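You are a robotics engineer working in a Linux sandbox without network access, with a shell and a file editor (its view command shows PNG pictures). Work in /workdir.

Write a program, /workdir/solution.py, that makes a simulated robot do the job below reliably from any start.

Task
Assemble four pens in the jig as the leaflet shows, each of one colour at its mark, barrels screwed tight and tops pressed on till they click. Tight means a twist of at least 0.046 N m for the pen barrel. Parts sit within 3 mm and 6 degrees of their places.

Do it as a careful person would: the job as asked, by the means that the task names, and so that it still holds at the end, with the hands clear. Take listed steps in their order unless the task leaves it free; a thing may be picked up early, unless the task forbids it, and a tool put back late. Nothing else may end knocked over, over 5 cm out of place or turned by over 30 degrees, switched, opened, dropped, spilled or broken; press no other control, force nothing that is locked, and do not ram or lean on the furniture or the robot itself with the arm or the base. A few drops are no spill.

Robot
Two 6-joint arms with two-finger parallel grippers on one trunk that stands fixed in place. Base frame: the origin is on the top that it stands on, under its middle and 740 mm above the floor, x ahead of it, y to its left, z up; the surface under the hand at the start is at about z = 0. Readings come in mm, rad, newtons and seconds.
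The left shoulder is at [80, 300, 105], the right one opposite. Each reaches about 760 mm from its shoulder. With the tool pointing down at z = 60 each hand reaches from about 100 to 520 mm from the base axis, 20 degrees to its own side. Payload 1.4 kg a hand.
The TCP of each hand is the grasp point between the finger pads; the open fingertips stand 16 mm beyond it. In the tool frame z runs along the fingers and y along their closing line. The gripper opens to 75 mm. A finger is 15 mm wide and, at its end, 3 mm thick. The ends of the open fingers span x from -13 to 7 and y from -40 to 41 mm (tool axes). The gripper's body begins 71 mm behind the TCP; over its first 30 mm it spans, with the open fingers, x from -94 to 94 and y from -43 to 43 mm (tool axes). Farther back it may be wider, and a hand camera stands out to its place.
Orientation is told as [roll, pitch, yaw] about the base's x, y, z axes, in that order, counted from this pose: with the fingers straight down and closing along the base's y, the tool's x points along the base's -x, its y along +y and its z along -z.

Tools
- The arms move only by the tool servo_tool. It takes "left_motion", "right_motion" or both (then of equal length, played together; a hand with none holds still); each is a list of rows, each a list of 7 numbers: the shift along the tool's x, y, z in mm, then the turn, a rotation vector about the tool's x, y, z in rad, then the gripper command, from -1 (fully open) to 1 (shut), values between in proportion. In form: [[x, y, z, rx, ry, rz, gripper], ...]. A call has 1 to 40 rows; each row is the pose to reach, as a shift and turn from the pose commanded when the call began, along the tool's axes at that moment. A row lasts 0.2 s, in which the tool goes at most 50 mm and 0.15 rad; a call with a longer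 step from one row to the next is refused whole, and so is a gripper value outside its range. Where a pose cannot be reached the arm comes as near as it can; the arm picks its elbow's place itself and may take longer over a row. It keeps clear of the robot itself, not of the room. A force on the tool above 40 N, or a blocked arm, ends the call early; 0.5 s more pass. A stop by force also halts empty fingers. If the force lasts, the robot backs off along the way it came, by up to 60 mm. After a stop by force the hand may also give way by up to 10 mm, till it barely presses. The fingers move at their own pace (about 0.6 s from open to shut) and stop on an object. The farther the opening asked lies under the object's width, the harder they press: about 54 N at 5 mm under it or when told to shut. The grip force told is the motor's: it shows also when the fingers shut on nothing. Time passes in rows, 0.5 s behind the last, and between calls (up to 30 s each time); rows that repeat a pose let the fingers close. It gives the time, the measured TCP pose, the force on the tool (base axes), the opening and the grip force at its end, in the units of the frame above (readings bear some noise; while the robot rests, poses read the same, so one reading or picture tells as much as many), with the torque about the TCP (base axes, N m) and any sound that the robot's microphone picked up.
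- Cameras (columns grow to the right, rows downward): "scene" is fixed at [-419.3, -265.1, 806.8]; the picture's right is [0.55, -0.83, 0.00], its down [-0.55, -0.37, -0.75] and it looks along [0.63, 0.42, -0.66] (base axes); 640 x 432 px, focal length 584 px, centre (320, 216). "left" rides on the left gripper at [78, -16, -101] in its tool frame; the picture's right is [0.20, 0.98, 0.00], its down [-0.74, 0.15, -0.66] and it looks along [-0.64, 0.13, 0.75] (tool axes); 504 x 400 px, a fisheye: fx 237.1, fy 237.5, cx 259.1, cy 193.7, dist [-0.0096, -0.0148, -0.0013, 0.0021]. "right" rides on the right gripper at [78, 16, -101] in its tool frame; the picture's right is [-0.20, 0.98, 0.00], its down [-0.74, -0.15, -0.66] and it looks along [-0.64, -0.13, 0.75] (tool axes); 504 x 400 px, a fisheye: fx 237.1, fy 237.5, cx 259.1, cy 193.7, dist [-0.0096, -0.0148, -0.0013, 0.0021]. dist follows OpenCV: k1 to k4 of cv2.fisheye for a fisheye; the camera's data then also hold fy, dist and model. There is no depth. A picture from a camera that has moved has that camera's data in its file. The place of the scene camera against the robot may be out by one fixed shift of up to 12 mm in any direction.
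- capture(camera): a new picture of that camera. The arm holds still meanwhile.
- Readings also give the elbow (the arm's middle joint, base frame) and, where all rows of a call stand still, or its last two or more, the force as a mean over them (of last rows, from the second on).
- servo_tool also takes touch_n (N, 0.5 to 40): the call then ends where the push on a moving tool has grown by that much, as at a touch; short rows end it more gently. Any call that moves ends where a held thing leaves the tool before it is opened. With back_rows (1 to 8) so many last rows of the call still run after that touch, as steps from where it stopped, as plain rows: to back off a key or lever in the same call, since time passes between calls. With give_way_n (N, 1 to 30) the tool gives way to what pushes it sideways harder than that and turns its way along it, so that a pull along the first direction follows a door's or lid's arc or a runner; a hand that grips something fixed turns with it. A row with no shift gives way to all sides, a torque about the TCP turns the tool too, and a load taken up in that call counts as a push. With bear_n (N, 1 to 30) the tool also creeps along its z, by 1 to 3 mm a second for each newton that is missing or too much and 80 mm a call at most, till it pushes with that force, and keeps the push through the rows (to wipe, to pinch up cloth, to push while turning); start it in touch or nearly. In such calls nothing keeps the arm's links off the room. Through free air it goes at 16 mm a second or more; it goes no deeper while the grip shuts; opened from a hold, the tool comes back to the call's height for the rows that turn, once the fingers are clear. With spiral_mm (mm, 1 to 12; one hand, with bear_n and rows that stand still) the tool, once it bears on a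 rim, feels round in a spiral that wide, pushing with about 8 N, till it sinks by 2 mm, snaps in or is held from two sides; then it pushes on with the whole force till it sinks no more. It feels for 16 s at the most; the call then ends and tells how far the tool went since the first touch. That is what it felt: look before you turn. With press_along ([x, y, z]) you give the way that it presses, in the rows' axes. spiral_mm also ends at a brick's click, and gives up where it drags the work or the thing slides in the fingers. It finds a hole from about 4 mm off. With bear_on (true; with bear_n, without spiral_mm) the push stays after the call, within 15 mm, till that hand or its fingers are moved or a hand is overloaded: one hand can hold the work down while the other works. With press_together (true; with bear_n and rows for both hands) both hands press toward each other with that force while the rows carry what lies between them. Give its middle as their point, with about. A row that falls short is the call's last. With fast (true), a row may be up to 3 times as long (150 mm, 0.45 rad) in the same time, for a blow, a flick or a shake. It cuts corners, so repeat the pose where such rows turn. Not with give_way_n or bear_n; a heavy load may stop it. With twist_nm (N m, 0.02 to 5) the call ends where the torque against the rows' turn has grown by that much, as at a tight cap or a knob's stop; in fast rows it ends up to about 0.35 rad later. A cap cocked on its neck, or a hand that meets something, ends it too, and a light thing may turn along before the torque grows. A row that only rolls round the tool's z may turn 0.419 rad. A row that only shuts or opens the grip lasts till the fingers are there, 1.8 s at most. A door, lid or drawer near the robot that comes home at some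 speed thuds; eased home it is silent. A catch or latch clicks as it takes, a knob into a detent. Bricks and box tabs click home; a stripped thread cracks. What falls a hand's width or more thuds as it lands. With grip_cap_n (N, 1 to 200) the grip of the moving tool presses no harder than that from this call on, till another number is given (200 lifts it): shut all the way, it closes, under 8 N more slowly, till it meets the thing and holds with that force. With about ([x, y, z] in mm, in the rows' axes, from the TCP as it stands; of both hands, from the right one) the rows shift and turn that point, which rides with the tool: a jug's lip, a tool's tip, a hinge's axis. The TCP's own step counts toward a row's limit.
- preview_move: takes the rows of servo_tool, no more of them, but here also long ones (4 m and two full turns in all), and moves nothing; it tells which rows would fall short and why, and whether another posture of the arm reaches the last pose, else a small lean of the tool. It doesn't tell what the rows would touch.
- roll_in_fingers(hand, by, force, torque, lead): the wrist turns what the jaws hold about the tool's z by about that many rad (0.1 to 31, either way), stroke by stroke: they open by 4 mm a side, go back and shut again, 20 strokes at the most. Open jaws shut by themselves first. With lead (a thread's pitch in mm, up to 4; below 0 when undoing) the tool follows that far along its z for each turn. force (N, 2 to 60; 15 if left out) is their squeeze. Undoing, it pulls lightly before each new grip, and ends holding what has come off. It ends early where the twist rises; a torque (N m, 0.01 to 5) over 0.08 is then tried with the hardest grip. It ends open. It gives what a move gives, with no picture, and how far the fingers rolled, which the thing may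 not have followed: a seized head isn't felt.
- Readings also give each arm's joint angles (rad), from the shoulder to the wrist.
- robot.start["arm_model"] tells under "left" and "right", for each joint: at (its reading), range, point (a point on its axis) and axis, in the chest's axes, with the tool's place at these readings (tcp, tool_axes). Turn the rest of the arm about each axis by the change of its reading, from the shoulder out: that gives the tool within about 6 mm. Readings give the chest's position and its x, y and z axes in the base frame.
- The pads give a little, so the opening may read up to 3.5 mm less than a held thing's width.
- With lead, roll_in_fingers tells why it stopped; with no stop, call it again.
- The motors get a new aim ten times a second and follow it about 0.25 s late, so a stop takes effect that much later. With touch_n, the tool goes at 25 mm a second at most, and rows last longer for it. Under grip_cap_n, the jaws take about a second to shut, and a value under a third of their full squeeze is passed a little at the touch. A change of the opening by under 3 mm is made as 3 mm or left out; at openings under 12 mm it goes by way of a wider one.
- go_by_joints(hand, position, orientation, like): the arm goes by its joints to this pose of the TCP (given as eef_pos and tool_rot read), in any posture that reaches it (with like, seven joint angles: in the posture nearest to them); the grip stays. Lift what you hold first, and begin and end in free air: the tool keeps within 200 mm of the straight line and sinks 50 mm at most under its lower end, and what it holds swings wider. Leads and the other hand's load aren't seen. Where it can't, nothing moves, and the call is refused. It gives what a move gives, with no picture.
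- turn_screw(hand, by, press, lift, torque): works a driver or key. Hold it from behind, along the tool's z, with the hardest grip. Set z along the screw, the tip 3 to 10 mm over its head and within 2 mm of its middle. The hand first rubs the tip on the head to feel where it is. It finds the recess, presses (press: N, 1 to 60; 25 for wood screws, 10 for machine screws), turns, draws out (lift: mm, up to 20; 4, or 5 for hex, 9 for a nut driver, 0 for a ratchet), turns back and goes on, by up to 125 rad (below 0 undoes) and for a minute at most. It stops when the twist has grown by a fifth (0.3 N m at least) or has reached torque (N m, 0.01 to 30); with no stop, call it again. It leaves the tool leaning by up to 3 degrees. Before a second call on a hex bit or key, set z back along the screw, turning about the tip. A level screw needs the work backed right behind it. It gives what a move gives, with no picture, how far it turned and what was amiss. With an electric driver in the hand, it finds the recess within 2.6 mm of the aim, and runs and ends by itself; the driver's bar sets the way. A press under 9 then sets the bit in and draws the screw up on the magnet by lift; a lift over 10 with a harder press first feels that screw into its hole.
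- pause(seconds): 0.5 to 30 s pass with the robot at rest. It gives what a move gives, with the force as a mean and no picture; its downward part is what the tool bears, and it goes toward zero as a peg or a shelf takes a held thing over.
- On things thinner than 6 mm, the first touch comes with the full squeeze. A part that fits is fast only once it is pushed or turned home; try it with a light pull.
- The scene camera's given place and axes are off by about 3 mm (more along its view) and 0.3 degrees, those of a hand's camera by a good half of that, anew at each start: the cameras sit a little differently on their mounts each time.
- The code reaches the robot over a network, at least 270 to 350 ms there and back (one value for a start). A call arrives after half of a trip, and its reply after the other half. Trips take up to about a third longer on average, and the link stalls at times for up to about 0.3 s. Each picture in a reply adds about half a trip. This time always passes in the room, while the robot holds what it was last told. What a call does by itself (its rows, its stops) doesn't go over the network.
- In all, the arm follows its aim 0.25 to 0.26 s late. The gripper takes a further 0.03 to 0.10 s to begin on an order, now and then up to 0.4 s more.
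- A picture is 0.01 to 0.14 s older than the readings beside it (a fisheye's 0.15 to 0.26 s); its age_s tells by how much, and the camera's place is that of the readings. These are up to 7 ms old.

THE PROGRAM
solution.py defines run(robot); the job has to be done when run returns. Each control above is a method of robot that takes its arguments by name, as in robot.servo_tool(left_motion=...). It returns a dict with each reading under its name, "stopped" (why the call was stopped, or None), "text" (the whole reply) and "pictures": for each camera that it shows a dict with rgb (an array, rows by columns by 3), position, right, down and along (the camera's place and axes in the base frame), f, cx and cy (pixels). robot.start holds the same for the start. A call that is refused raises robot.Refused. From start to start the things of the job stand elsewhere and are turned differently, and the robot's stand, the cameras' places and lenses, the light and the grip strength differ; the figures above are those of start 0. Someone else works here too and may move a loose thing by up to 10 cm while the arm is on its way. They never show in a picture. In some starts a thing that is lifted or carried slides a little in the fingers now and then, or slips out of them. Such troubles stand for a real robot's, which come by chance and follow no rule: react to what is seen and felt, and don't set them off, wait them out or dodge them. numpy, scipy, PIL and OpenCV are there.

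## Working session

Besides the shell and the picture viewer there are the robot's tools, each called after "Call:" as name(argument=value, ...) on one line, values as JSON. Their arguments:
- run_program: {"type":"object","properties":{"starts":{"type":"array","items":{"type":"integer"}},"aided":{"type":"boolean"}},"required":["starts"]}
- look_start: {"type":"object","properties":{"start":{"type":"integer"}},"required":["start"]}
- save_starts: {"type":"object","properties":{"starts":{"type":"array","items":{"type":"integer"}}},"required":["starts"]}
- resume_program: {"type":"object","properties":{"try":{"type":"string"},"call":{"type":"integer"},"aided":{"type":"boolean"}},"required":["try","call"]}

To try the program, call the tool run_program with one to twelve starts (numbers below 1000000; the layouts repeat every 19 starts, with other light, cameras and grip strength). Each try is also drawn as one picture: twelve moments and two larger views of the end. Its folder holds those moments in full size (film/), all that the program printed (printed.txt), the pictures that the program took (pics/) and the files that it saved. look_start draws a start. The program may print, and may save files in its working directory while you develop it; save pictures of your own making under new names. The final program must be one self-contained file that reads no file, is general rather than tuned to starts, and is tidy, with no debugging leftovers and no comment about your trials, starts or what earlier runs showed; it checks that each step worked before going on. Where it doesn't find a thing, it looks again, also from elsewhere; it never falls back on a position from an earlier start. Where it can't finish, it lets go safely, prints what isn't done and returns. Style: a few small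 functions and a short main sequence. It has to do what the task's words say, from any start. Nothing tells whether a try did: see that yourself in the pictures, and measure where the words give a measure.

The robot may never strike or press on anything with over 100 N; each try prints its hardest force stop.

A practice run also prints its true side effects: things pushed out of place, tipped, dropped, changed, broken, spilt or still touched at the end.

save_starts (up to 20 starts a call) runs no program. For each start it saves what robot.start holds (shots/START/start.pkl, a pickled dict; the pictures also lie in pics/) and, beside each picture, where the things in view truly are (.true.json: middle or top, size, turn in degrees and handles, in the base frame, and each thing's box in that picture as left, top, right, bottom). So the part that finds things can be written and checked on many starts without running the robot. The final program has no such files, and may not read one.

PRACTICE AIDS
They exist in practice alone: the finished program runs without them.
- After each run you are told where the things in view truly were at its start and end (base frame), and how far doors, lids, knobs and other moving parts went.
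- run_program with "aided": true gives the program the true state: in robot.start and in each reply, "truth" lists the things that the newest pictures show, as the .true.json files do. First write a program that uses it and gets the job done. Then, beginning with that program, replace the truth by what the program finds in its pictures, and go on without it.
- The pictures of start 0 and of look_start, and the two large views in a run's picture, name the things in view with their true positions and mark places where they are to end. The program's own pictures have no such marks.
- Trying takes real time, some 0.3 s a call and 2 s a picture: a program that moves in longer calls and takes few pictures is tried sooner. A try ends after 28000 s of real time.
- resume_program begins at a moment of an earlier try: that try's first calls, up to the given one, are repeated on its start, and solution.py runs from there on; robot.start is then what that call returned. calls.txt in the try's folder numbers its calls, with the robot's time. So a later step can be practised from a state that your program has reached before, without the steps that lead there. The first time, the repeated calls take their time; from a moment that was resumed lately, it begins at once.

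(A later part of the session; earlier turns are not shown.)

```bash
cd /workdir/dev && cat src/1_geometry.py src/2_*.py
```

```text
"""Assembles four click pens in their jig: grips, refills, barrels, tops.

The arms' readings are too loose for these parts, so every picture is matched
against a model of the bench, which tells where the hands and parts truly are.
Lengths are in mm; poses are 4 x 4 matrices in the base frame.
"""
import itertools
from collections import namedtuple
from contextlib import suppress
from operator import itemgetter

import cv2
import numpy as np
from scipy.linalg import expm
from scipy.ndimage import map_coordinates
from scipy.optimize import least_squares, linear_sum_assignment
from scipy.spatial import ConvexHull
from scipy.spatial.transform import Rotation

COLOURS = ("blue", "red", "green", "black")
X, Y, Z = np.eye(3)
FINGERS_DOWN = np.diag([-1.0, 1.0, -1.0, 1.0])
inv, norm, first = np.linalg.inv, np.linalg.norm, itemgetter(0)


class Trouble(Exception):
    """A step that did not work."""


# ---------------------------------------------------------------- geometry

def frame(position=(0, 0, 0), turn=(0, 0, 0)):
    pose = np.eye(4)
    pose[:3, :3] = cv2.Rodrigues(np.array(turn, float))[0]
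    pose[:3, 3] = position
    return pose


def frame_of(position, axes):
    return frame(position, Rotation.from_matrix(np.transpose(axes)).as_rotvec())


def turn_of(pose):
    return Rotation.from_matrix(pose[:3, :3]).as_rotvec()


def apply(pose, points):
    return np.asarray(points, float) @ pose[:3, :3].T + pose[:3, 3]


def wrap(angle, period=2 * np.pi):
    return (angle + period / 2) % period - period / 2


def bearing(vector):
    return np.arctan2(vector[1], vector[0])


def hinge(axis, point):
    """The twist that turns about a line."""
    return np.r_[axis, np.cross(point, axis)]


def slide(axis):
    return np.r_[0, 0, 0, axis]


def motion(twist):
    a, b, c, x, y, z = twist
    return expm(np.array([[0, -c, b, x], [c, 0, -a, y], [-b, a, 0, z], [0, 0, 0, 0]]))


def upright(point, heading):
    return frame(point, Z * heading)


def attitude(heading, tilt):
    """Fingers down, leaning out by tilt toward the compass direction heading."""
    return frame(turn=Z * heading) @ frame(turn=-Y * tilt) @ FINGERS_DOWN


# ---------------------------------------------------------------- shapes

class Solid:
    """A convex piece of a body. The outline of a dark one is measured in pictures."""

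    def __init__(self, points, dark=False):
        self.points, self.dark = np.array(points, float), dark
        self.planes = np.unique(ConvexHull(self.points).equations.round(4), axis=0)


def lathe(profile, dark=False, sides=20, at=(0, 0)):
    """A turned solid from its (radius, height) pairs."""
    angles = np.arange(sides) * 2 * np.pi / sides
    ring = np.c_[np.cos(angles), np.sin(angles)]
    return Solid([[*(at + radius * point), height] for radius, height in profile for point in ring], dark)


def rod(radius, low, high, **details):
    return lathe([(radius, low), (radius, high)], **details)


def block(xs, ys, zs, dark=False):
    return Solid(list(itertools.product(xs, ys, zs)), dark)


def rack(half_width, bore):
    holes = [rod(bore, 30, 30.02, dark=True, at=(50 * k - 75, 0)) for k in range(4)]
    return [block((-100, 100), (-half_width, half_width), (0, 30)), *holes]


def hand_shape(opening):
    sections = [(15.5, 6.2, -5.8, 0.0, 0.0, 2.8, 2.2), (-11.2, 6.3, -29.4, 0.8, 0.9, 7.5, 5.0),
                (-52.0, 6.4, -66.5, 3.3, 3.6, 24.4, 15.0)]
    rings = [[[near, a, z], [far, b, z], [near, c, z], [far, d, z]]
             for z, near, far, a, b, c, d in sections]
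    fingers = [Solid((np.array(lower + upper) + Y * opening / 2) * (1, side, 1), dark=True)
               for side in (1, -1) for lower, upper in zip(rings, rings[1:])]
    roots = [block((-66, 7), side * (opening / 2 + np.array([2, 25])), (-66, -52)) for side in (1, -1)]
    return fingers + roots + [block((-94, 5), (-50, 50), (-100, -62)), rod(36, -190, -100, sides=8)]


SHAPES = {
    "grip": [rod(7.09, 16, 50, dark=True, sides=6), rod(4.7, 50, 60), lathe([(2, 0), (6, 16)], sides=8)],
    "refill": [rod(2.6, 53.7, 98, dark=True), rod(2.0, 0, 53.7, sides=8)],
    "barrel": [rod(6.33, 5, 70, dark=True), rod(7, 0, 5)],
    "top": [lathe([(6.35, 30), (6.35, 40), (5.4, 44)], dark=True), rod(3.3, 44, 54, sides=8),
            rod(3.5, 22, 30, sides=8), block((-1.5, 1.5), (-10, -6), (0, 40))],
    "mark": [block((-19, 19), (-6.63, 6.63), (0, 0.02), dark=True)],
}
FIXTURES = {
    "grip": rack(25, 7.3),
    "refill": rack(25, 2.8),
    "barrel": rack(16, 6.55),
    "top": [block((-100, 100), (-6, 6), (0, 45))],
    "mark": [rod(16, 4, 34, at=(56 * k - 84, 28.8)) for k in range(4)]
    + [rod(3.85, 4, 5, dark=True, at=(x, 41.5)) for x in (-55.8, 55.8)],
}
# Each kind stands in a row of four: pitch, height of the feet, height of the colour in view.
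ROWS = {"grip": (50, 3, 40), "refill": (50, 3, 79), "barrel": (50, 3, 51),
        "top": (50, 15, 52), "mark": (56, 4.6, 4.6)}


class Body:
    def __init__(self, kind, colour, solids, pose):
        self.kind, self.colour, self.solids, self.pose = kind, colour, solids, pose

    def __str__(self):
        return f"{self.colour} {self.kind}"

    def point(self, height):
        return apply(self.pose, Z * height)

    def outside(self, other):
        """For each pair of solids, how far the other's lies beyond the best face of this one's."""
        corners = [apply(inv(self.pose) @ other.pose, solid.points) for solid in other.solids]
        return np.array([[(points @ solid.planes[:, :3].T + solid.planes[:, 3]).min(0).max()
                          for points in corners] for solid in self.solids])

    def gap(self, other):
        return np.maximum(self.outside(other), other.outside(self).T).min()


class Freedom:
    """Ways in which some bodies and cameras may be off together; each twist is one sigma long."""

    def __init__(self, members, twists):
        self.members, self.twists = members, np.transpose(twists)
        self.amount = np.zeros(len(twists))

    def move(self, step):
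        self.amount += step
        shift = motion(self.twists @ step)
        for member in self.members:
            member.pose = shift @ member.pose


def play_of(members, pose, shifts, turns):
    """Freedom to shift along and turn about the axes of a pose."""
    axes, origin = pose[:3, :3].T, pose[:3, 3]
    return Freedom(members, [slide(a) * s for a, s in zip(axes, shifts) if s]
                   + [hinge(a, origin) * s for a, s in zip(axes, turns) if s])


# ---------------------------------------------------------------- pictures

def colour_labels(rgb, strict=1.0):
    """Each pixel's index in COLOURS, or -1. Less strict, it takes pale and shiny ones too."""
    image = cv2.GaussianBlur(rgb.astype(np.float32), (0, 0), 0.8) + 4
    grey = image.mean(2)
    image /= np.median(image[grey > np.percentile(grey, 65)], axis=0)
    r, g, b = image.transpose(2, 0, 1)
    labels = np.full(grey.shape, -1)
    labels[image.max(2) < 0.42 ** strict] = 3
    labels[(b > 1.35 ** strict * g) & (b > 1.5 ** strict * r) & (b > 0.15)] = 0
    labels[(r > 1.7 ** strict * g) & (r > 1.6 ** strict * b) & (r > 0.2)] = 1
    labels[(g > 1.35 ** strict * r) & (g > 1.2 ** strict * b) & (g > 0.12)] = 2
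    return labels


def lookup(labels, pixels):
    return map_coordinates(labels, pixels.T[::-1], order=0, mode="nearest")


def silhouette(points, eye, spacing):
    """Points along the outline of a convex solid as seen from eye, and their directions."""
    rays = points - eye
    ahead = rays.mean(0) / norm(rays.mean(0))
    across = np.cross(ahead, (0.3, 0.5, 0.81))
    flat = np.c_[rays @ across, rays @ np.cross(ahead, across)] / (rays @ ahead)[:, None]
    corners = points[cv2.convexHull((1000 * flat).astype(np.float32), returnPoints=False).ravel()]
    sides = np.roll(corners, -1, axis=0) - corners
    lengths = norm(sides, axis=1)
    ends = np.r_[0, np.cumsum(lengths)]
    marks = np.arange(spacing / 2, ends[-1], spacing)
    side = np.searchsorted(ends, marks) - 1
    directions = sides[side] / lengths[side, None]
    return corners[side] + directions * (marks - ends[side])[:, None], directions


class View:
    """A fisheye picture, with the pose of its camera and the hand that carries it."""

    def __init__(self, picture, pose, hand):
        self.picture, self.pose, self.hand = picture, pose, hand
        self.focal = np.array([picture["f"], picture["fy"]])
        self.centre = np.array([picture["cx"], picture["cy"]])
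        self.lens = np.r_[picture["dist"][::-1], 1]
        self.ink = cv2.GaussianBlur(picture["rgb"].astype(np.float32), (0, 0), 0.6).min(2)
        self.labels, self.tints = colour_labels(picture["rgb"]), colour_labels(picture["rgb"], 0.55)

    def project(self, points):
        local = apply(inv(self.pose), points)
        radius = norm(local[..., :2], axis=-1, keepdims=True) + 1e-9
        angle = np.arctan2(radius, local[..., 2:])
        bent = angle * np.polyval(self.lens, np.minimum(angle, 1.5) ** 2)
        return local[..., :2] / radius * bent * self.focal + self.centre

    def rays(self, pixels):
        flat = (pixels - self.centre) / self.focal
        angle = bent = norm(flat, axis=-1, keepdims=True) + 1e-9
        for _ in range(8):
            angle = bent / np.polyval(self.lens, angle ** 2)
        return np.c_[flat / bent * np.sin(angle), np.cos(angle)] @ self.pose[:3, :3].T

    def drop(self, pixels, height):
        """Where the rays through these pixels cross a level plane."""
        rays = self.rays(pixels)
        return self.pose[:3, 3] + rays * (height - self.pose[2, 3]) / rays[:, 2:]

    def inside(self, pixels, margin=6):
        size = np.array(self.ink.shape[::-1])
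        return (((pixels > margin) & (pixels < size - 1 - margin)).all(-1)
                & (norm(pixels - self.centre, axis=-1) < 246 - margin))

    def crossings(self, points, body, solid, margin=0):
        """Where the lines from the camera (0) to some points (1) enter and leave a solid."""
        eye, ends = apply(inv(body.pose), self.pose[:3, 3]), apply(inv(body.pose), points)
        slope = (ends - eye) @ solid.planes[:, :3].T + 1e-9
        cross = (margin - solid.planes[:, :3] @ eye - solid.planes[:, 3]) / slope
        return np.where(slope < 0, cross, 0).max(1, initial=0), np.where(slope > 0, cross, np.inf).min(1)

    def visible(self, points, owners, bodies):
        """Which points of their (body, solid) owners show, with nothing in front and nothing dark behind."""
        clear = self.inside(self.project(points))
        for body in dict.fromkeys([*bodies, self.hand]):
            own = owners[:, 0] == id(body)
            for solid in body.solids:
                enter, leave = self.crossings(points, body, solid, np.where(own & (not solid.dark), -0.3, 0.8)[:, None])
                clear &= (enter >= np.minimum(leave, 3 if solid.dark else 1)) | (own & (owners[:, 1] == id(solid)))
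        return clear

    def overlap(self, part, bodies):
        """Of the pixels that the model or the picture gives to a part, the share that both do."""
        corners = self.project(apply(part.pose, np.vstack([solid.points for solid in part.solids])))
        (left, top), (right, bottom) = np.clip([corners.min(0) - 6, corners.max(0) + 6], 0, 2 * self.centre).round()
        pixels = np.mgrid[left:right, top:bottom].reshape(2, -1).T
        pixels = pixels[self.inside(pixels)]
        points = self.pose[:3, 3] + self.rays(pixels)
        depth, shown = np.full(len(pixels), np.inf), np.zeros(len(pixels))
        for body in dict.fromkeys([part, *bodies, self.hand]):
            for solid in body.solids:
                enter, leave = self.crossings(points, body, solid)
                nearer = enter < np.minimum(leave, depth)
                depth[nearer] = enter[nearer]
                shown[nearer] = solid.dark if body is part else -(solid.dark or body.kind == "hand")
        seen = (lookup(self.labels, pixels) == COLOURS.index(part.colour)) & (shown >= 0)
        return (seen & (shown > 0)).sum() / max((seen | (shown > 0)).sum(), 1)

    def features(self, targets, bodies, outline):
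        """Visible points of the targets' dark solids, on their outlines or inside them."""
        found = []
        for k, body in enumerate(targets):
            for solid in (s for s in body.solids if s.dark):
                corners = apply(body.pose, solid.points)
                points, directions = silhouette(corners, self.pose[:3, 3], 1.5 if outline else 8)
                if not outline:
                    points = 0.5 * points + 0.5 * corners.mean(0)
                found += [(p, d, k, (id(body), id(solid))) for p, d in zip(points, directions)]
        points, directions, index, owners = map(np.array, zip(*found))
        keep = self.visible(points, owners, bodies)
        return points[keep], directions[keep], index[keep]

    def edges(self, targets, bodies, reach):
        """Looks across the expected outlines for the step from a part to what is behind it."""
        points, directions, index = self.features(targets, bodies, outline=True)
        pixels = self.project(points)
        along = self.project(points + 0.01 * directions) - pixels
        along /= norm(along, axis=1, keepdims=True) + 1e-12
        outward = along[:, ::-1] * (1, -1)
        offsets = np.arange(-reach - 1.5, reach + 1.6, 0.5)
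        line = pixels[:, None] + outward[:, None] * offsets[:, None]
        ink = np.mean([map_coordinates(self.ink, (line + k * along[:, None]).T[::-1], order=1).T
                       for k in (-1, 0, 1)], axis=0)
        rise = ink[:, 4:] - ink[:, :-4]
        peak = np.argmax(rise[:, 1:-1], axis=1) + 1
        a, b, c = (rise[np.arange(len(rise)), peak + k] for k in (-1, 0, 1))
        offset = offsets[2:-2][peak] + 0.25 * (a - c) / np.minimum(a - 2 * b + c, -1e-6)
        pixels = pixels + outward * np.clip(offset, -reach, reach)[:, None]
        colours = np.array([COLOURS.index(body.colour) for body in targets])[index]
        good = ((b > 10) & (b >= a) & (b >= c) & (lookup(self.tints, pixels - 1.5 * outward) == colours)
                & (lookup(self.labels, pixels + 2.5 * outward) != colours))
        local = np.array([inv(body.pose) for body in targets])[index]
        local = np.einsum("nij,nj->ni", local, np.c_[points, np.ones(len(points))])
        return index[good], local[good], pixels[good], outward[good]

    def sensitivity(self, points, index, targets, freedoms):
        """Pixel shift of each point for one sigma of each freedom."""
        pixels = self.project(points)
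        slope = np.stack([self.project(points + 0.01 * a) - pixels for a in (X, Y, Z)], -1) / 0.01
        wrench = np.concatenate([np.cross(points[:, None], slope), slope], -1)
        signs = [np.array([(t in f.members) - (self in f.members) for t in targets]) for f in freedoms]
        return np.concatenate([wrench @ f.twists * sign[index, None, None]
                               for f, sign in zip(freedoms, signs)], -1)

    def distances(self):
        """For each colour, how far each pixel lies from its patches; below zero within them."""
        def spread(mask):
            return cv2.distanceTransform(mask.astype(np.uint8), cv2.DIST_L2, 5)
        return np.array([np.minimum(spread(self.labels != k), 10) - np.minimum(spread(self.labels == k), 2)
                         for k in range(4)])


def advance(freedoms, step):
    for freedom in freedoms:
        freedom.move(step[:len(freedom.amount)])
        step = step[len(freedom.amount):]


def align(views, targets, bodies, freedom):
    """Rough fit: searches one freedom at random till the targets lie on patches of their colours."""
    colours = np.array([COLOURS.index(body.colour) for body in targets])
    marks = []
    for view in views:
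        points, _, index = view.features(targets, bodies, outline=False)
        marks.append((view.project(points), view.sensitivity(points, index, targets, [freedom]),
                      colours[index], view.distances()))
    random = np.random.default_rng(0)
    best = np.zeros((1, len(freedom.amount)))
    for spread in 1.3 * 0.6 ** np.arange(6):
        trials = best[random.integers(len(best), size=800)]
        trials = np.r_[best, trials + spread * random.normal(size=trials.shape)]
        cost = 2 * ((freedom.amount + trials) ** 2).sum(1)
        for pixels, slopes, colour, distances in marks:
            column, row = np.moveaxis(pixels[..., None] + slopes @ trials.T, 1, 0)
            layer = np.broadcast_to(colour[:, None], row.shape)
            cost += map_coordinates(distances, [layer, row, column], order=1, mode="nearest").sum(0)
        best = trials[np.argsort(cost)[:12]]
    freedom.move(best[0])


def fit(views, targets, bodies, freedoms, reaches=(5, 3, 2)):
    """Fine fit: moves the freedoms till the outlines lie on the pictures' edges.

    Returns how many edge points bear out each target."""
    for reach in reaches:
        edges = [view.edges(targets, bodies, reach) for view in views]
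        for _ in range(4):
            poses = np.array([body.pose for body in targets])
            slopes, misses = [], []
            for view, (index, local, pixels, outward) in zip(views, edges):
                points = np.einsum("nij,nj->ni", poses[index], local)[:, :3]
                slope = view.sensitivity(points, index, targets, freedoms)
                slopes.append(np.einsum("ni,nik->nk", outward, slope))
                misses.append(((pixels - view.project(points)) * outward).sum(1))
            slopes, misses = np.vstack(slopes), np.concatenate(misses)
            slopes = np.c_[slopes, np.full(len(misses), 0.2)]  # blur widens or narrows all outlines
            weighted = slopes.T * 2 / (1 + (4 * misses / reach) ** 2)
            amounts = np.concatenate([f.amount for f in freedoms] + [[0]])
            advance(freedoms, np.linalg.solve(weighted @ slopes + np.eye(len(amounts)),
                                              weighted @ misses - amounts))
    index = np.concatenate([e[0] for e in edges])
    return dict(zip(targets, np.bincount(index, np.exp(-(misses / 0.8) ** 2), len(targets))))
```

```bash
cd /workdir/dev && cat src/3_*.py src/4_*.py
```

```text
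# ---------------------------------------------------------------- arms

FRICTION = np.array([12, 20, -25, 18, 11, -13]) / 1000  # how far each joint trails its command, rad
STIFFNESS = np.array([80, 80, 80, 10, 10, 10]) * 1000  # N mm per rad
WRIST_LAG = np.array([0, 0, 0, 0.6, 0.6, 0.6])  # rows by which the wrist is later than the arm
STRETCHED = 0.7  # the elbow's angle at which the arm is as good as straight
OPEN = 75
PINCH = frame(8 * Z)  # the middle of the pads, in the tool's frame


class Arm:
    """One arm. Its true joint angles are its readings plus an offset that the pictures tell."""

    def __init__(self, robot, side):
        self.robot, self.side = robot, side
        model = robot.start["arm_model"][side]
        chest = frame_of(robot.start["chest position"], robot.start["chest axes"])
        self.used = [k for k, axis in enumerate(model["axis"]) if any(axis)]
        axes = np.array(model["axis"])[self.used] @ chest[:3, :3].T
        self.axes = axes / norm(axes, axis=1, keepdims=True)
        self.pivots = apply(chest, model["point"])[self.used]
        self.rest = np.array(model["at"])[self.used]
        self.limits = np.array(model["range"])[self.used].T
        self.rest_pose = chest @ frame_of(model["tcp"], model["tool_axes"])
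        self.offset, self.doubt = np.zeros(6), 0.04
        self.outward = np.sign(self.pivots[0, 1])
        self.opening, self.held, self.hold, self.heard = OPEN, None, None, ""
        self.read(robot.start)
        self.resync()
        self.nominal_mount = inv(self.command) @ self.camera_pose(robot.start["pictures"][side])
        self.mount = self.nominal_mount

    def forward(self, joints):
        """The tool's pose, and each joint's twist."""
        pose, twists = np.eye(4), []
        for axis, pivot, angle in zip(self.axes, self.pivots, joints - self.rest):
            twists.append(hinge(pose[:3, :3] @ axis, apply(pose, pivot)))
            pose = pose @ frame(pivot, axis * angle) @ frame(-pivot)
        return pose @ self.rest_pose, np.array(twists)

    def inverse(self, pose, joints=None):
        if joints is None:
            heading = self.heading(pose)
            joints = self.rest + np.array([-heading, 0, 0, 0, 0, wrap(bearing(-pose[:, 0]) - heading)])
        for _ in range(40):
            now, twists = self.forward(joints)
            turn = turn_of(pose @ inv(now))
            error = np.r_[turn, pose[:3, 3] - now[:3, 3] - np.cross(turn, now[:3, 3])]
            step = np.linalg.lstsq(twists.T, error, rcond=None)[0]
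            joints = joints + step / max(1, abs(step).max() / 0.4)
            if abs(step).max() < 1e-4:
                return wrap(joints)
        return joints + np.inf

    def margin(self, pose):
        """How far, at a true pose, the joints stay from their limits and the camera from the arm's foot."""
        joints = self.inverse(pose) - self.offset
        if not np.isfinite(joints).all():
            return -1
        camera = (self.forward(joints)[0] @ self.mount)[:3, 3]
        foot = norm(camera - (*self.pivots[0, :2], min(camera[2], self.pivots[1, 2]))) - 89
        return min((joints - self.limits[0]).min(), (self.limits[1] - joints).min(), joints[2] - STRETCHED, foot / 150)

    def reach(self, pose, joints=None):
        """The joint command for a true pose."""
        joints = self.inverse(pose, joints)
        if not np.isfinite(joints).all():
            raise Trouble(f"the {self.side} arm cannot reach that far")
        return np.clip(joints - self.offset, self.limits[0] + 0.03, self.limits[1] - 0.03)

    @staticmethod
    def camera_pose(picture):
        return frame_of(picture["position"], [picture[k] for k in ("right", "down", "along")])

    def listen(self, reply):
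        self.heard += "".join(line for line in reply.get("text", "").splitlines() if line.startswith("heard"))
        return reply

    def read(self, reply):
        self.reply = self.listen(reply)
        turn = Rotation.from_euler("xyz", reply[self.side + "_tool_rot"]).as_rotvec()
        self.joints = self.inverse(frame(reply[self.side + "_eef_pos"], turn) @ FINGERS_DOWN,
                                   np.array(reply[self.side + "_joint angles"])[self.used])
        self.width = reply[self.side + "_grip_width"]

    @property
    def pose(self):
        return self.forward(self.joints + self.offset)[0]

    @property
    def aimed_pose(self):
        return self.forward(self.aim + self.offset)[0]

    def view(self):
        picture = self.listen(self.robot.capture(camera=self.side))["pictures"][self.side]
        view = View(picture, self.pose @ self.mount, Body("hand", "black", hand_shape(self.width), self.pose))
        view.arm, view.joints = self, self.joints
        return view

    def looseness(self, view):
        """The freedom of a view, and of what its hand holds, through the joints' offsets."""
        twists = self.forward(view.joints + self.offset)[1]
        return Freedom([view, view.hand] + [self.held] * bool(self.held), twists * self.doubt)

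    def learn(self, view):
        self.offset = self.inverse(view.hand.pose, view.joints + self.offset) - view.joints

    def calibrate(self, views):
        """Finds the camera's place on the hand from the outline of the open fingers."""
        hand = Body("hand", "black", hand_shape(OPEN), np.eye(4))
        seen = [View(view.picture, self.mount, hand) for view in views]
        fit(seen, [hand], [], [play_of(seen, self.mount, [2] * 3, [0.002] * 3)], (10, 7, 4, 3, 2))
        self.mount = seen[0].pose
        for view in views:
            view.pose = view.hand.pose @ self.mount

    def play(self, commands, **options):
        """Runs through joint commands, one a row."""
        commands = np.clip(commands, self.limits[0] + 0.01, self.limits[1] - 0.01)
        for batch in np.split(commands, range(40, len(commands), 40)):
            poses = [self.forward(joints)[0] for joints in batch]
            steps = [inv(self.command) @ pose for pose in poses]
            rows = [np.r_[s[:3, 3], turn_of(s), 1 - 2 * self.opening / OPEN].tolist() for s in steps]
            try:
                self.read(self.robot.servo_tool(**{self.side + "_motion": rows}, **options))
            except self.robot.Refused as refusal:
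                self.resync()
                raise Trouble(str(refusal)) from refusal
            self.command, self.aim = poses[-1], batch[-1]
            if self.reply["stopped"] or "out of reach" in self.reply["text"]:
                self.resync()
                raise Trouble(f"the {self.side} arm did not get through: {self.reply['stopped'] or 'out of reach'}")

    def resync(self):
        """After a move that did not go as told, the command is taken to be where the arm is."""
        self.command, self.aim, self.settled = self.forward(self.joints)[0], self.joints, 0

    def through(self, poses):
        """Joint commands for a series of true poses."""
        path = [self.aim]
        for pose in poses:
            path.append(self.reach(pose, path[-1] + self.offset))
        return path[1:]

    def line(self, pose, pace=25, swing=0.08):
        """Joint commands along the straight line to a true pose, in steps of mm and rad."""
        start = self.aimed_pose
        step = inv(start) @ pose
        count = int(max(norm(step[:3, 3]) / pace, norm(turn_of(step)) / swing)) + 1
        return self.through(start @ frame(step[:3, 3] * share, turn_of(step) * share)
                            for share in np.arange(1, count + 1) / count)

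    def arc(self, pose):
        """Joint commands that go evenly to a true pose; they stay within the joints' limits."""
        goal = self.reach(pose)
        twists = self.forward(self.aim)[1]
        sweep = abs(goal - self.aim)
        reach = norm(twists[:, 3:] + np.cross(twists[:, :3], self.command[:3, 3]), axis=1)
        count = int(max(sweep @ reach / 36, norm(sweep) / 0.07)) + 1
        return list(np.linspace(self.aim, goal, count + 1)[1:])

    def lead(self, path):
        """A path's commands, each ahead by as much as the moving joints trail."""
        steps = np.diff([self.aim] + path, axis=0)
        pace = abs(steps).max(1, keepdims=True) + 1e-4
        return list(path + 0.75 * abs(FRICTION) * np.clip(steps / pace * 10, -1, 1))

    def move(self, path, shake=0.0, rest=2):
        commands = self.lead(path)
        commands += commands[-1:] * rest
        self.play([q + FRICTION * shake * (-1) ** (k // 2) for k, q in enumerate(commands)] + path[-1:])

    def settle(self, path, swings=12):
        """Follows a path and ends in a dying shake, which works the joints' friction off."""
        sizes = np.linspace(1.3, 0.6, swings) * (-1) ** np.arange(swings)
        self.play(self.lead(path) + [path[-1] + FRICTION * size for size in np.repeat(sizes, 2)] + path[-1:])
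        self.settled += 1
        self.command = self.forward(self.aim + (self.joints - self.aim) / min(self.settled, 2))[0]

    def grip(self, opening, force=200):
        """Opens the fingers, or shuts them and waits till they press."""
        self.opening = opening
        for _ in range(3):
            self.play([self.aim] * (3 if opening else 9), grip_cap_n=force)
            if opening or self.reply[self.side + "_gripper_force"] > 3:
                return

    def lift(self, height, pace):
        self.move(self.line(frame(height * Z) @ self.aimed_pose, pace), rest=1)

    def roll(self, pose, swing, opening, force=200):
        """Sets the fingers, then rolls the tool to a pose. Returns the twist that holds the last joint back."""
        self.opening = opening
        path = self.line(pose, swing=swing)
        commands = self.lead(path)
        early = list(commands + WRIST_LAG * np.diff([self.aim] + path, axis=0))
        self.play([self.aim] * (2 if opening else 6) + early + commands[-1:] * 4, fast=True, grip_cap_n=force)
        self.aim = path[-1]
        return (STIFFNESS * (self.aim - self.joints) * np.sign(path[-1] - path[0]))[5] / 1000

    def press(self, joints, force):
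        """From a posture, bears straight down on the pads' middle with so many newtons."""
        pose, twists = self.forward(joints + self.offset)
        lever = (twists[:, 3:] + np.cross(twists[:, :3], (pose @ PINCH)[:3, 3]))[:, 2]
        goal = joints - force * lever / STIFFNESS
        self.play(list(np.linspace(self.aim, goal, 6)[1:]) + [goal] * 3)

    def heading(self, pose):
        """The compass direction from the arm's base to a pose."""
        return bearing(pose[:3, 3] - self.pivots[0])

    def raised(self, pose, height):
        """The tool over a pose at some height, leaning out as far as it must to get there."""
        axis = frame(turn=Z * self.heading(pose))[:3, 1]
        choices = []
        for lean in np.arange(0, 0.9, 0.04):
            above = frame(turn=-axis * lean) @ pose
            above[:3, 3] = *pose[:2, 3], max(height, pose[2, 3])
            choices.append((self.margin(above), above))
            if choices[-1][0] > 0.06:
                break
        return max(choices, key=first)[1]

    def travel(self, pose, height):
        """Up to a height, over, and down to a pose."""
        start = self.aimed_pose
        for stop in self.raised(start, height), self.raised(pose, height), pose:
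            if not np.allclose(stop, self.aimed_pose, atol=0.02):
                self.move(self.arc(stop), rest=1)


# ---------------------------------------------------------------- finding things

# Where the left hand looks from (x, y, z, heading); the right one does so mirrored.
VIEWPOINTS = [(205, 105, 160, 0), (195, 200, 165, 0), (215, 320, 165, 0), (270, 170, 160, -0.6),
              (280, 80, 160, 0), (280, 260, 170, 0), (175, 120, 160, 0), (290, 350, 170, -0.2)]
ROOM = 230  # kept between the two hands
CROSSING = 240  # how far a hand may go over to the other one's side


def patches(view, colour):
    """The middles of a colour's patches."""
    _, _, stats, middles = cv2.connectedComponentsWithStats((view.labels == colour).astype(np.uint8))
    return middles[1:][stats[1:, cv2.CC_STAT_AREA] >= 20]


def make_row(kind, pose, colours):
    """A rack or the jig, followed by the four things in it."""
    pitch, foot, _ = ROWS[kind]
    return [Body("fixture", "black", FIXTURES[kind], pose)] + [
        Body(kind, colour, SHAPES[kind], pose @ frame((pitch * (k - 1.5), 0, foot)))
        for k, colour in enumerate(colours)]


def row_guesses(view, kind):
    """Rows that a blue, a red and a green patch at the right spacing may belong to."""
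    pitch, _, height = ROWS[kind]
    spots = [view.drop(patches(view, k), height)[:, :2] @ (1, 1j) for k in range(3)]
    for trio in itertools.product(*[s[(abs(s) < 650) & (s.real > 50)] for s in spots]):
        trio = np.array(trio)
        for slots in itertools.permutations(range(4), 3):
            places = pitch * (np.array(slots) - 1.5)
            spread = places - places.mean()
            direction = spread @ trio / (spread @ spread)
            middle = trio.mean() - direction * places.mean()
            forward = -direction.imag if kind == "mark" else direction.real
            if forward > 0 and abs(abs(direction) - 1) < 0.2 and abs(middle + direction * places - trio).max() < 6:
                colours = [COLOURS[slots.index(k)] if k in slots else "black" for k in range(4)]
                yield make_row(kind, frame((middle.real, middle.imag, 0), Z * np.angle(direction)), colours)


def likeness(view, row):
    """How well a row, moved within the camera's doubt, matches the picture: 0 to 1."""
    freedom = play_of(row, row[0].pose, (3, 3, 10), (0.03, 0.05, 0.03))
    align([view], row[1:], row, freedom)
    support = fit([view], row[1:], row, [freedom], (4, 2))
    counts = np.bincount(view.features(row[1:], row, outline=True)[2], minlength=4)
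    shares = [support[body] / max(count, 15) * view.overlap(body, row) for body, count in zip(row[1:], counts)]
    centre = row[0].pose[:3, 3]
    level = frame(centre - (centre - view.pose[:3, 3]) * centre[2] / (centre[2] - view.pose[2, 3]),
                  Z * bearing(row[0].pose[:, 0])) @ inv(row[0].pose)
    for body in row:
        body.pose = level @ body.pose
    return np.mean(shares) * (min(shares) > 0.08)


def sightings(view, kinds):
    """The rows that a view may show, each with its likeness."""
    guesses = [row for kind in kinds for row in row_guesses(view, kind)
               if norm((row[0].pose - view.pose)[:2, 3]) < 300]
    return [(score, row) for row in guesses if (score := likeness(view, row)) > 0.2]


def best_rows(guesses):
    """The likeliest choice of one row of each kind, no two in the same place."""
    kinds, places, best = list(ROWS), [], {}
    for score, row in sorted(guesses, key=first, reverse=True):
        places.append(row[0].pose)
        place = next(k for k, pose in enumerate(places)
                     if (abs(apply(inv(pose), row[0].pose[:3, 3])[:2]) < (120, 36)).all())
        best.setdefault((kinds.index(row[1].kind), place), (score, row))
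    scores = np.zeros((len(kinds), len(places)))
    for cell, (score, _) in best.items():
        scores[cell] = score
    return {kinds[cell[0]]: best[cell][1] for cell in zip(*linear_sum_assignment(-scores)) if cell in best}


def match(views, part, pose, bodies):
    """How well some views show a part at a pose: 0 to 1."""
    near = [body for body in bodies if body is not part and norm((body.pose - pose)[:2, 3]) < 130]
    return np.mean([view.overlap(Body(part.kind, part.colour, part.solids, pose), near) for view in views])


def find_hold(view, views, bodies):
    """Looks for a held part where it may have slid or tipped in the fingers; returns the play that it has there."""
    part = view.arm.held
    slid = max(range(-12, 13, 3), key=lambda d: match(views, part, part.pose @ frame(d * Z), bodies) - abs(d) / 200)
    part.pose = part.pose @ frame(slid * Z)
    freedom = play_of([part], view.hand.pose @ PINCH, (1, 0.3, 1.5), (0.015, 0.05, 0.02))
    align(views, [part], bodies, freedom)
    return freedom


class Bench:
    """Both arms, and where everything is as far as the pictures have told."""

    def __init__(self, robot):
        self.arms = [Arm(robot, "left"), Arm(robot, "right")]
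        self.rows = {}
        self.pens = {colour: [] for colour in COLOURS}
        self.wobbles = {colour: [] for colour in COLOURS}
        self.views, self.support = [], {}

    @property
    def bodies(self):
        return [body for row in self.rows.values() for body in row]

    @property
    def landmarks(self):
        held = [arm.held for arm in self.arms]
        return [body for body in self.bodies if body not in held]

    def part(self, kind, colour):
        return next(body for body in self.rows[kind][1:] if body.colour == colour)

    def socket(self, colour):
        """The pose of the socket behind a colour's mark, at the height of the table."""
        return self.part("mark", colour).pose @ frame((0, 28.8, -ROWS["mark"][1]))

    def other(self, arm):
        return self.arms[arm is self.arms[0]]

    def holder(self, part):
        return next((arm for arm in self.arms if arm.held is part), None)

    def at_pen(self, part):
        return norm((part.pose - self.socket(part.colour))[:2, 3]) < 15

    def by_distance(self, pose):
        return sorted(self.arms, key=lambda arm: norm(pose[:2, 3] - arm.pivots[0, :2]))

    def clearance(self, arm):
        """The height at which a hand, with what it holds, passes over everything."""
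        tops = [apply(body.pose, solid.points)[:, 2].max() for body in self.landmarks for solid in body.solids]
        return max(tops, default=120) + 20 + (norm(arm.hold[:3, 3]) if arm.held else 18)

    def has_room(self, pose, opening, part):
        """Whether a hand at a pose is clear of the fixtures, and well clear of all parts but one."""
        hand = Body("hand", "black", hand_shape(opening), pose)
        return all(hand.gap(body) > 4 * (body.kind != "fixture") for body in self.landmarks if body is not part)

    def stand_by(self, arm, pose):
        """Sets a hand beside a place, out of the other's way, with its camera on that place."""
        x, y, z = pose[:3, 3]
        spot = np.array([min(x + 20, 300), y + ROOM * arm.outward, np.clip(z + 50, self.clearance(arm), 190)])
        if norm(spot - arm.aimed_pose[:3, 3]) > 15:
            arm.travel(frame(spot) @ attitude(-0.55 * arm.outward, 0.35), self.clearance(arm))

    def park(self, arm):
        arm.travel(frame((240, 280 * arm.outward, 190)) @ attitude(0, 0.3), self.clearance(arm))

    def go(self, arm, pose):
        """Takes a hand over everything to a pose; the other one makes room first."""
        other = self.other(arm)
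        if (other.aimed_pose[1, 3] - pose[1, 3]) * other.outward < ROOM - 15:
            self.stand_by(other, frame((280, *pose[1:3, 3])))
        arm.travel(pose, self.clearance(arm))

    def survey(self):
        """Finds the jig and the racks, looking from more places while any is missing."""
        views = []
        for number, (x, y, z, heading) in enumerate(VIEWPOINTS):
            for arm in self.arms:
                self.go(arm, frame((x, y * arm.outward, z)) @ attitude(heading * arm.outward, 0.2))
                views.append(arm.view())
                arm.calibrate([view for view in views if view.arm is arm])
            if number >= 2 and self.chart(views):
                self.find_hexagons(views)
                return self.centre(views)
        raise Trouble("could not find the jig and all four racks")

    def chart(self, views):
        """Ties the views together by the rows that they share, adding each row as it comes up."""
        rough = best_rows([guess for view in views for guess in sightings(view, ROWS)])
        self.rows = {}
        for number, view in enumerate(views * 2):
            view.hand.pose = view.arm.forward(view.joints + view.arm.offset)[0]
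            view.pose = view.hand.pose @ view.arm.mount
            if self.rows:
                align([view], self.bodies, self.bodies, view.arm.looseness(view))
                fit([view], self.bodies, self.bodies, [view.arm.looseness(view)])
            guesses = [(score, row) for score, row in sightings(view, [kind for kind in rough if kind not in self.rows])
                       if norm((row[0].pose - rough[row[1].kind][0].pose)[:2, 3]) < 40]
            self.rows.update(best_rows(guesses))
            if self.rows:
                self.adjust(views[:number + 1])
                view.arm.learn(view)
                view.arm.doubt = 0.02
        scores = sorted(self.borne_out(row, views) for row in self.rows.values())
        return len(scores) == len(ROWS) and scores[1] > 0.5

    def borne_out(self, row, views):
        """How well the best view shows a row as it is charted; the thin refills never show well."""
        return max(np.mean([match([view], part, part.pose, self.bodies) for part in row[1:]]) for view in views)

    def adjust(self, views):
        rows = [play_of(row, row[0].pose, (10, 10, 0), (0, 0, 0.05)) for row in self.rows.values()]
        leans = [play_of([part], part.pose, (0.3, 0.3, 0), (0.02, 0.02, 0)) for part in self.rows.get("refill", [])[1:]]
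        fit(views, self.bodies, self.bodies, [v.arm.looseness(v) for v in views] + rows + leans, (7, 5, 3, 2))

    def find_hexagons(self, views):
        """How each grip is turned shows in its width from different sides."""
        for grip in self.rows.get("grip", [])[1:]:
            start, results = grip.pose, []
            for angle in np.radians(np.arange(0, 60, 12)):
                grip.pose = start @ frame(turn=Z * angle)
                freedom = play_of([grip], grip.pose, (0.3, 0.3, 0), (0, 0, 0.2))
                results.append((fit(views, [grip], self.bodies, [freedom], (2, 2))[grip], grip.pose))
            grip.pose = max(results, key=first)[1]

    def centre(self, views):
        """Shifts the whole map to where each arm's joint offsets come out most alike in all views."""
        def shift(x):
            return frame((x[0], x[1], 0), Z * x[2] / 300)

        def misfit(x):
            offsets = [np.array([arm.inverse(shift(x) @ v.hand.pose, v.joints) - v.joints
                                 for v in views if v.arm is arm]) for arm in self.arms]
            return np.concatenate([(o - 0.9 * o.mean(0)).ravel() for o in offsets])

        best = shift(least_squares(misfit, np.ones(3), diff_step=0.01).x)
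        for thing in self.bodies + views + [view.hand for view in views]:
            thing.pose = best @ thing.pose
        for view in views:
            view.arm.learn(view)
            view.arm.doubt = 0.012

    def seat(self, part, height):
        """Notes that a part is in its pen, which has some play in its socket, as the part has in the pen."""
        pen, socket = self.pens[part.colour], self.socket(part.colour)
        base = pen[0].pose if pen else socket
        part.pose = base @ upright(Z * (height - base[2, 3]), bearing((inv(base) @ part.pose)[:, 0]))
        if part not in pen:
            pen.append(part)
        if len(pen) == 1:
            self.wobbles[part.colour] = [play_of(pen, socket @ frame(20 * Z), (0.3, 0.3, 0), (0.025, 0.025, 0))]
        else:
            lean = 0.025 if part.kind == "refill" else 0.012
            self.wobbles[part.colour][1:] = [play_of([part], part.pose, (0.2, 0.2, 0), (lean, lean, 0))]

    def unseat(self, part, rise):
        self.pens[part.colour].remove(part)
        del self.wobbles[part.colour][-1]
        part.pose = frame(rise * Z) @ part.pose

    def look(self, arms, colour, loose=()):
        """Takes a picture with each arm; updates the arms, what they hold, the pens and the loose freedoms."""
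        views = [arm.view() for arm in arms]
        bodies = self.bodies + [view.hand for view in views]
        holders = [view for view in views if view.arm.held]
        for view in holders:
            view.arm.held.pose = view.hand.pose @ view.arm.hold
        freedoms = [view.arm.looseness(view) for view in views]
        for view, freedom in zip(views, freedoms):
            align([view], [body for body in self.landmarks if body.kind != "fixture"], bodies, freedom)
        if len(self.pens[colour]) > 1:
            for wobble in self.wobbles[colour]:
                align(views, self.pens[colour], bodies, wobble)
        for view in holders:
            freedoms.append(find_hold(view, views, bodies))
        self.support = fit(views, self.bodies, bodies, [*freedoms, *sum(self.wobbles.values(), []), *loose])
        for view in views:
            view.arm.learn(view)
        for view in holders:
            view.arm.hold = inv(view.hand.pose) @ view.arm.held.pose
        self.views = views
```

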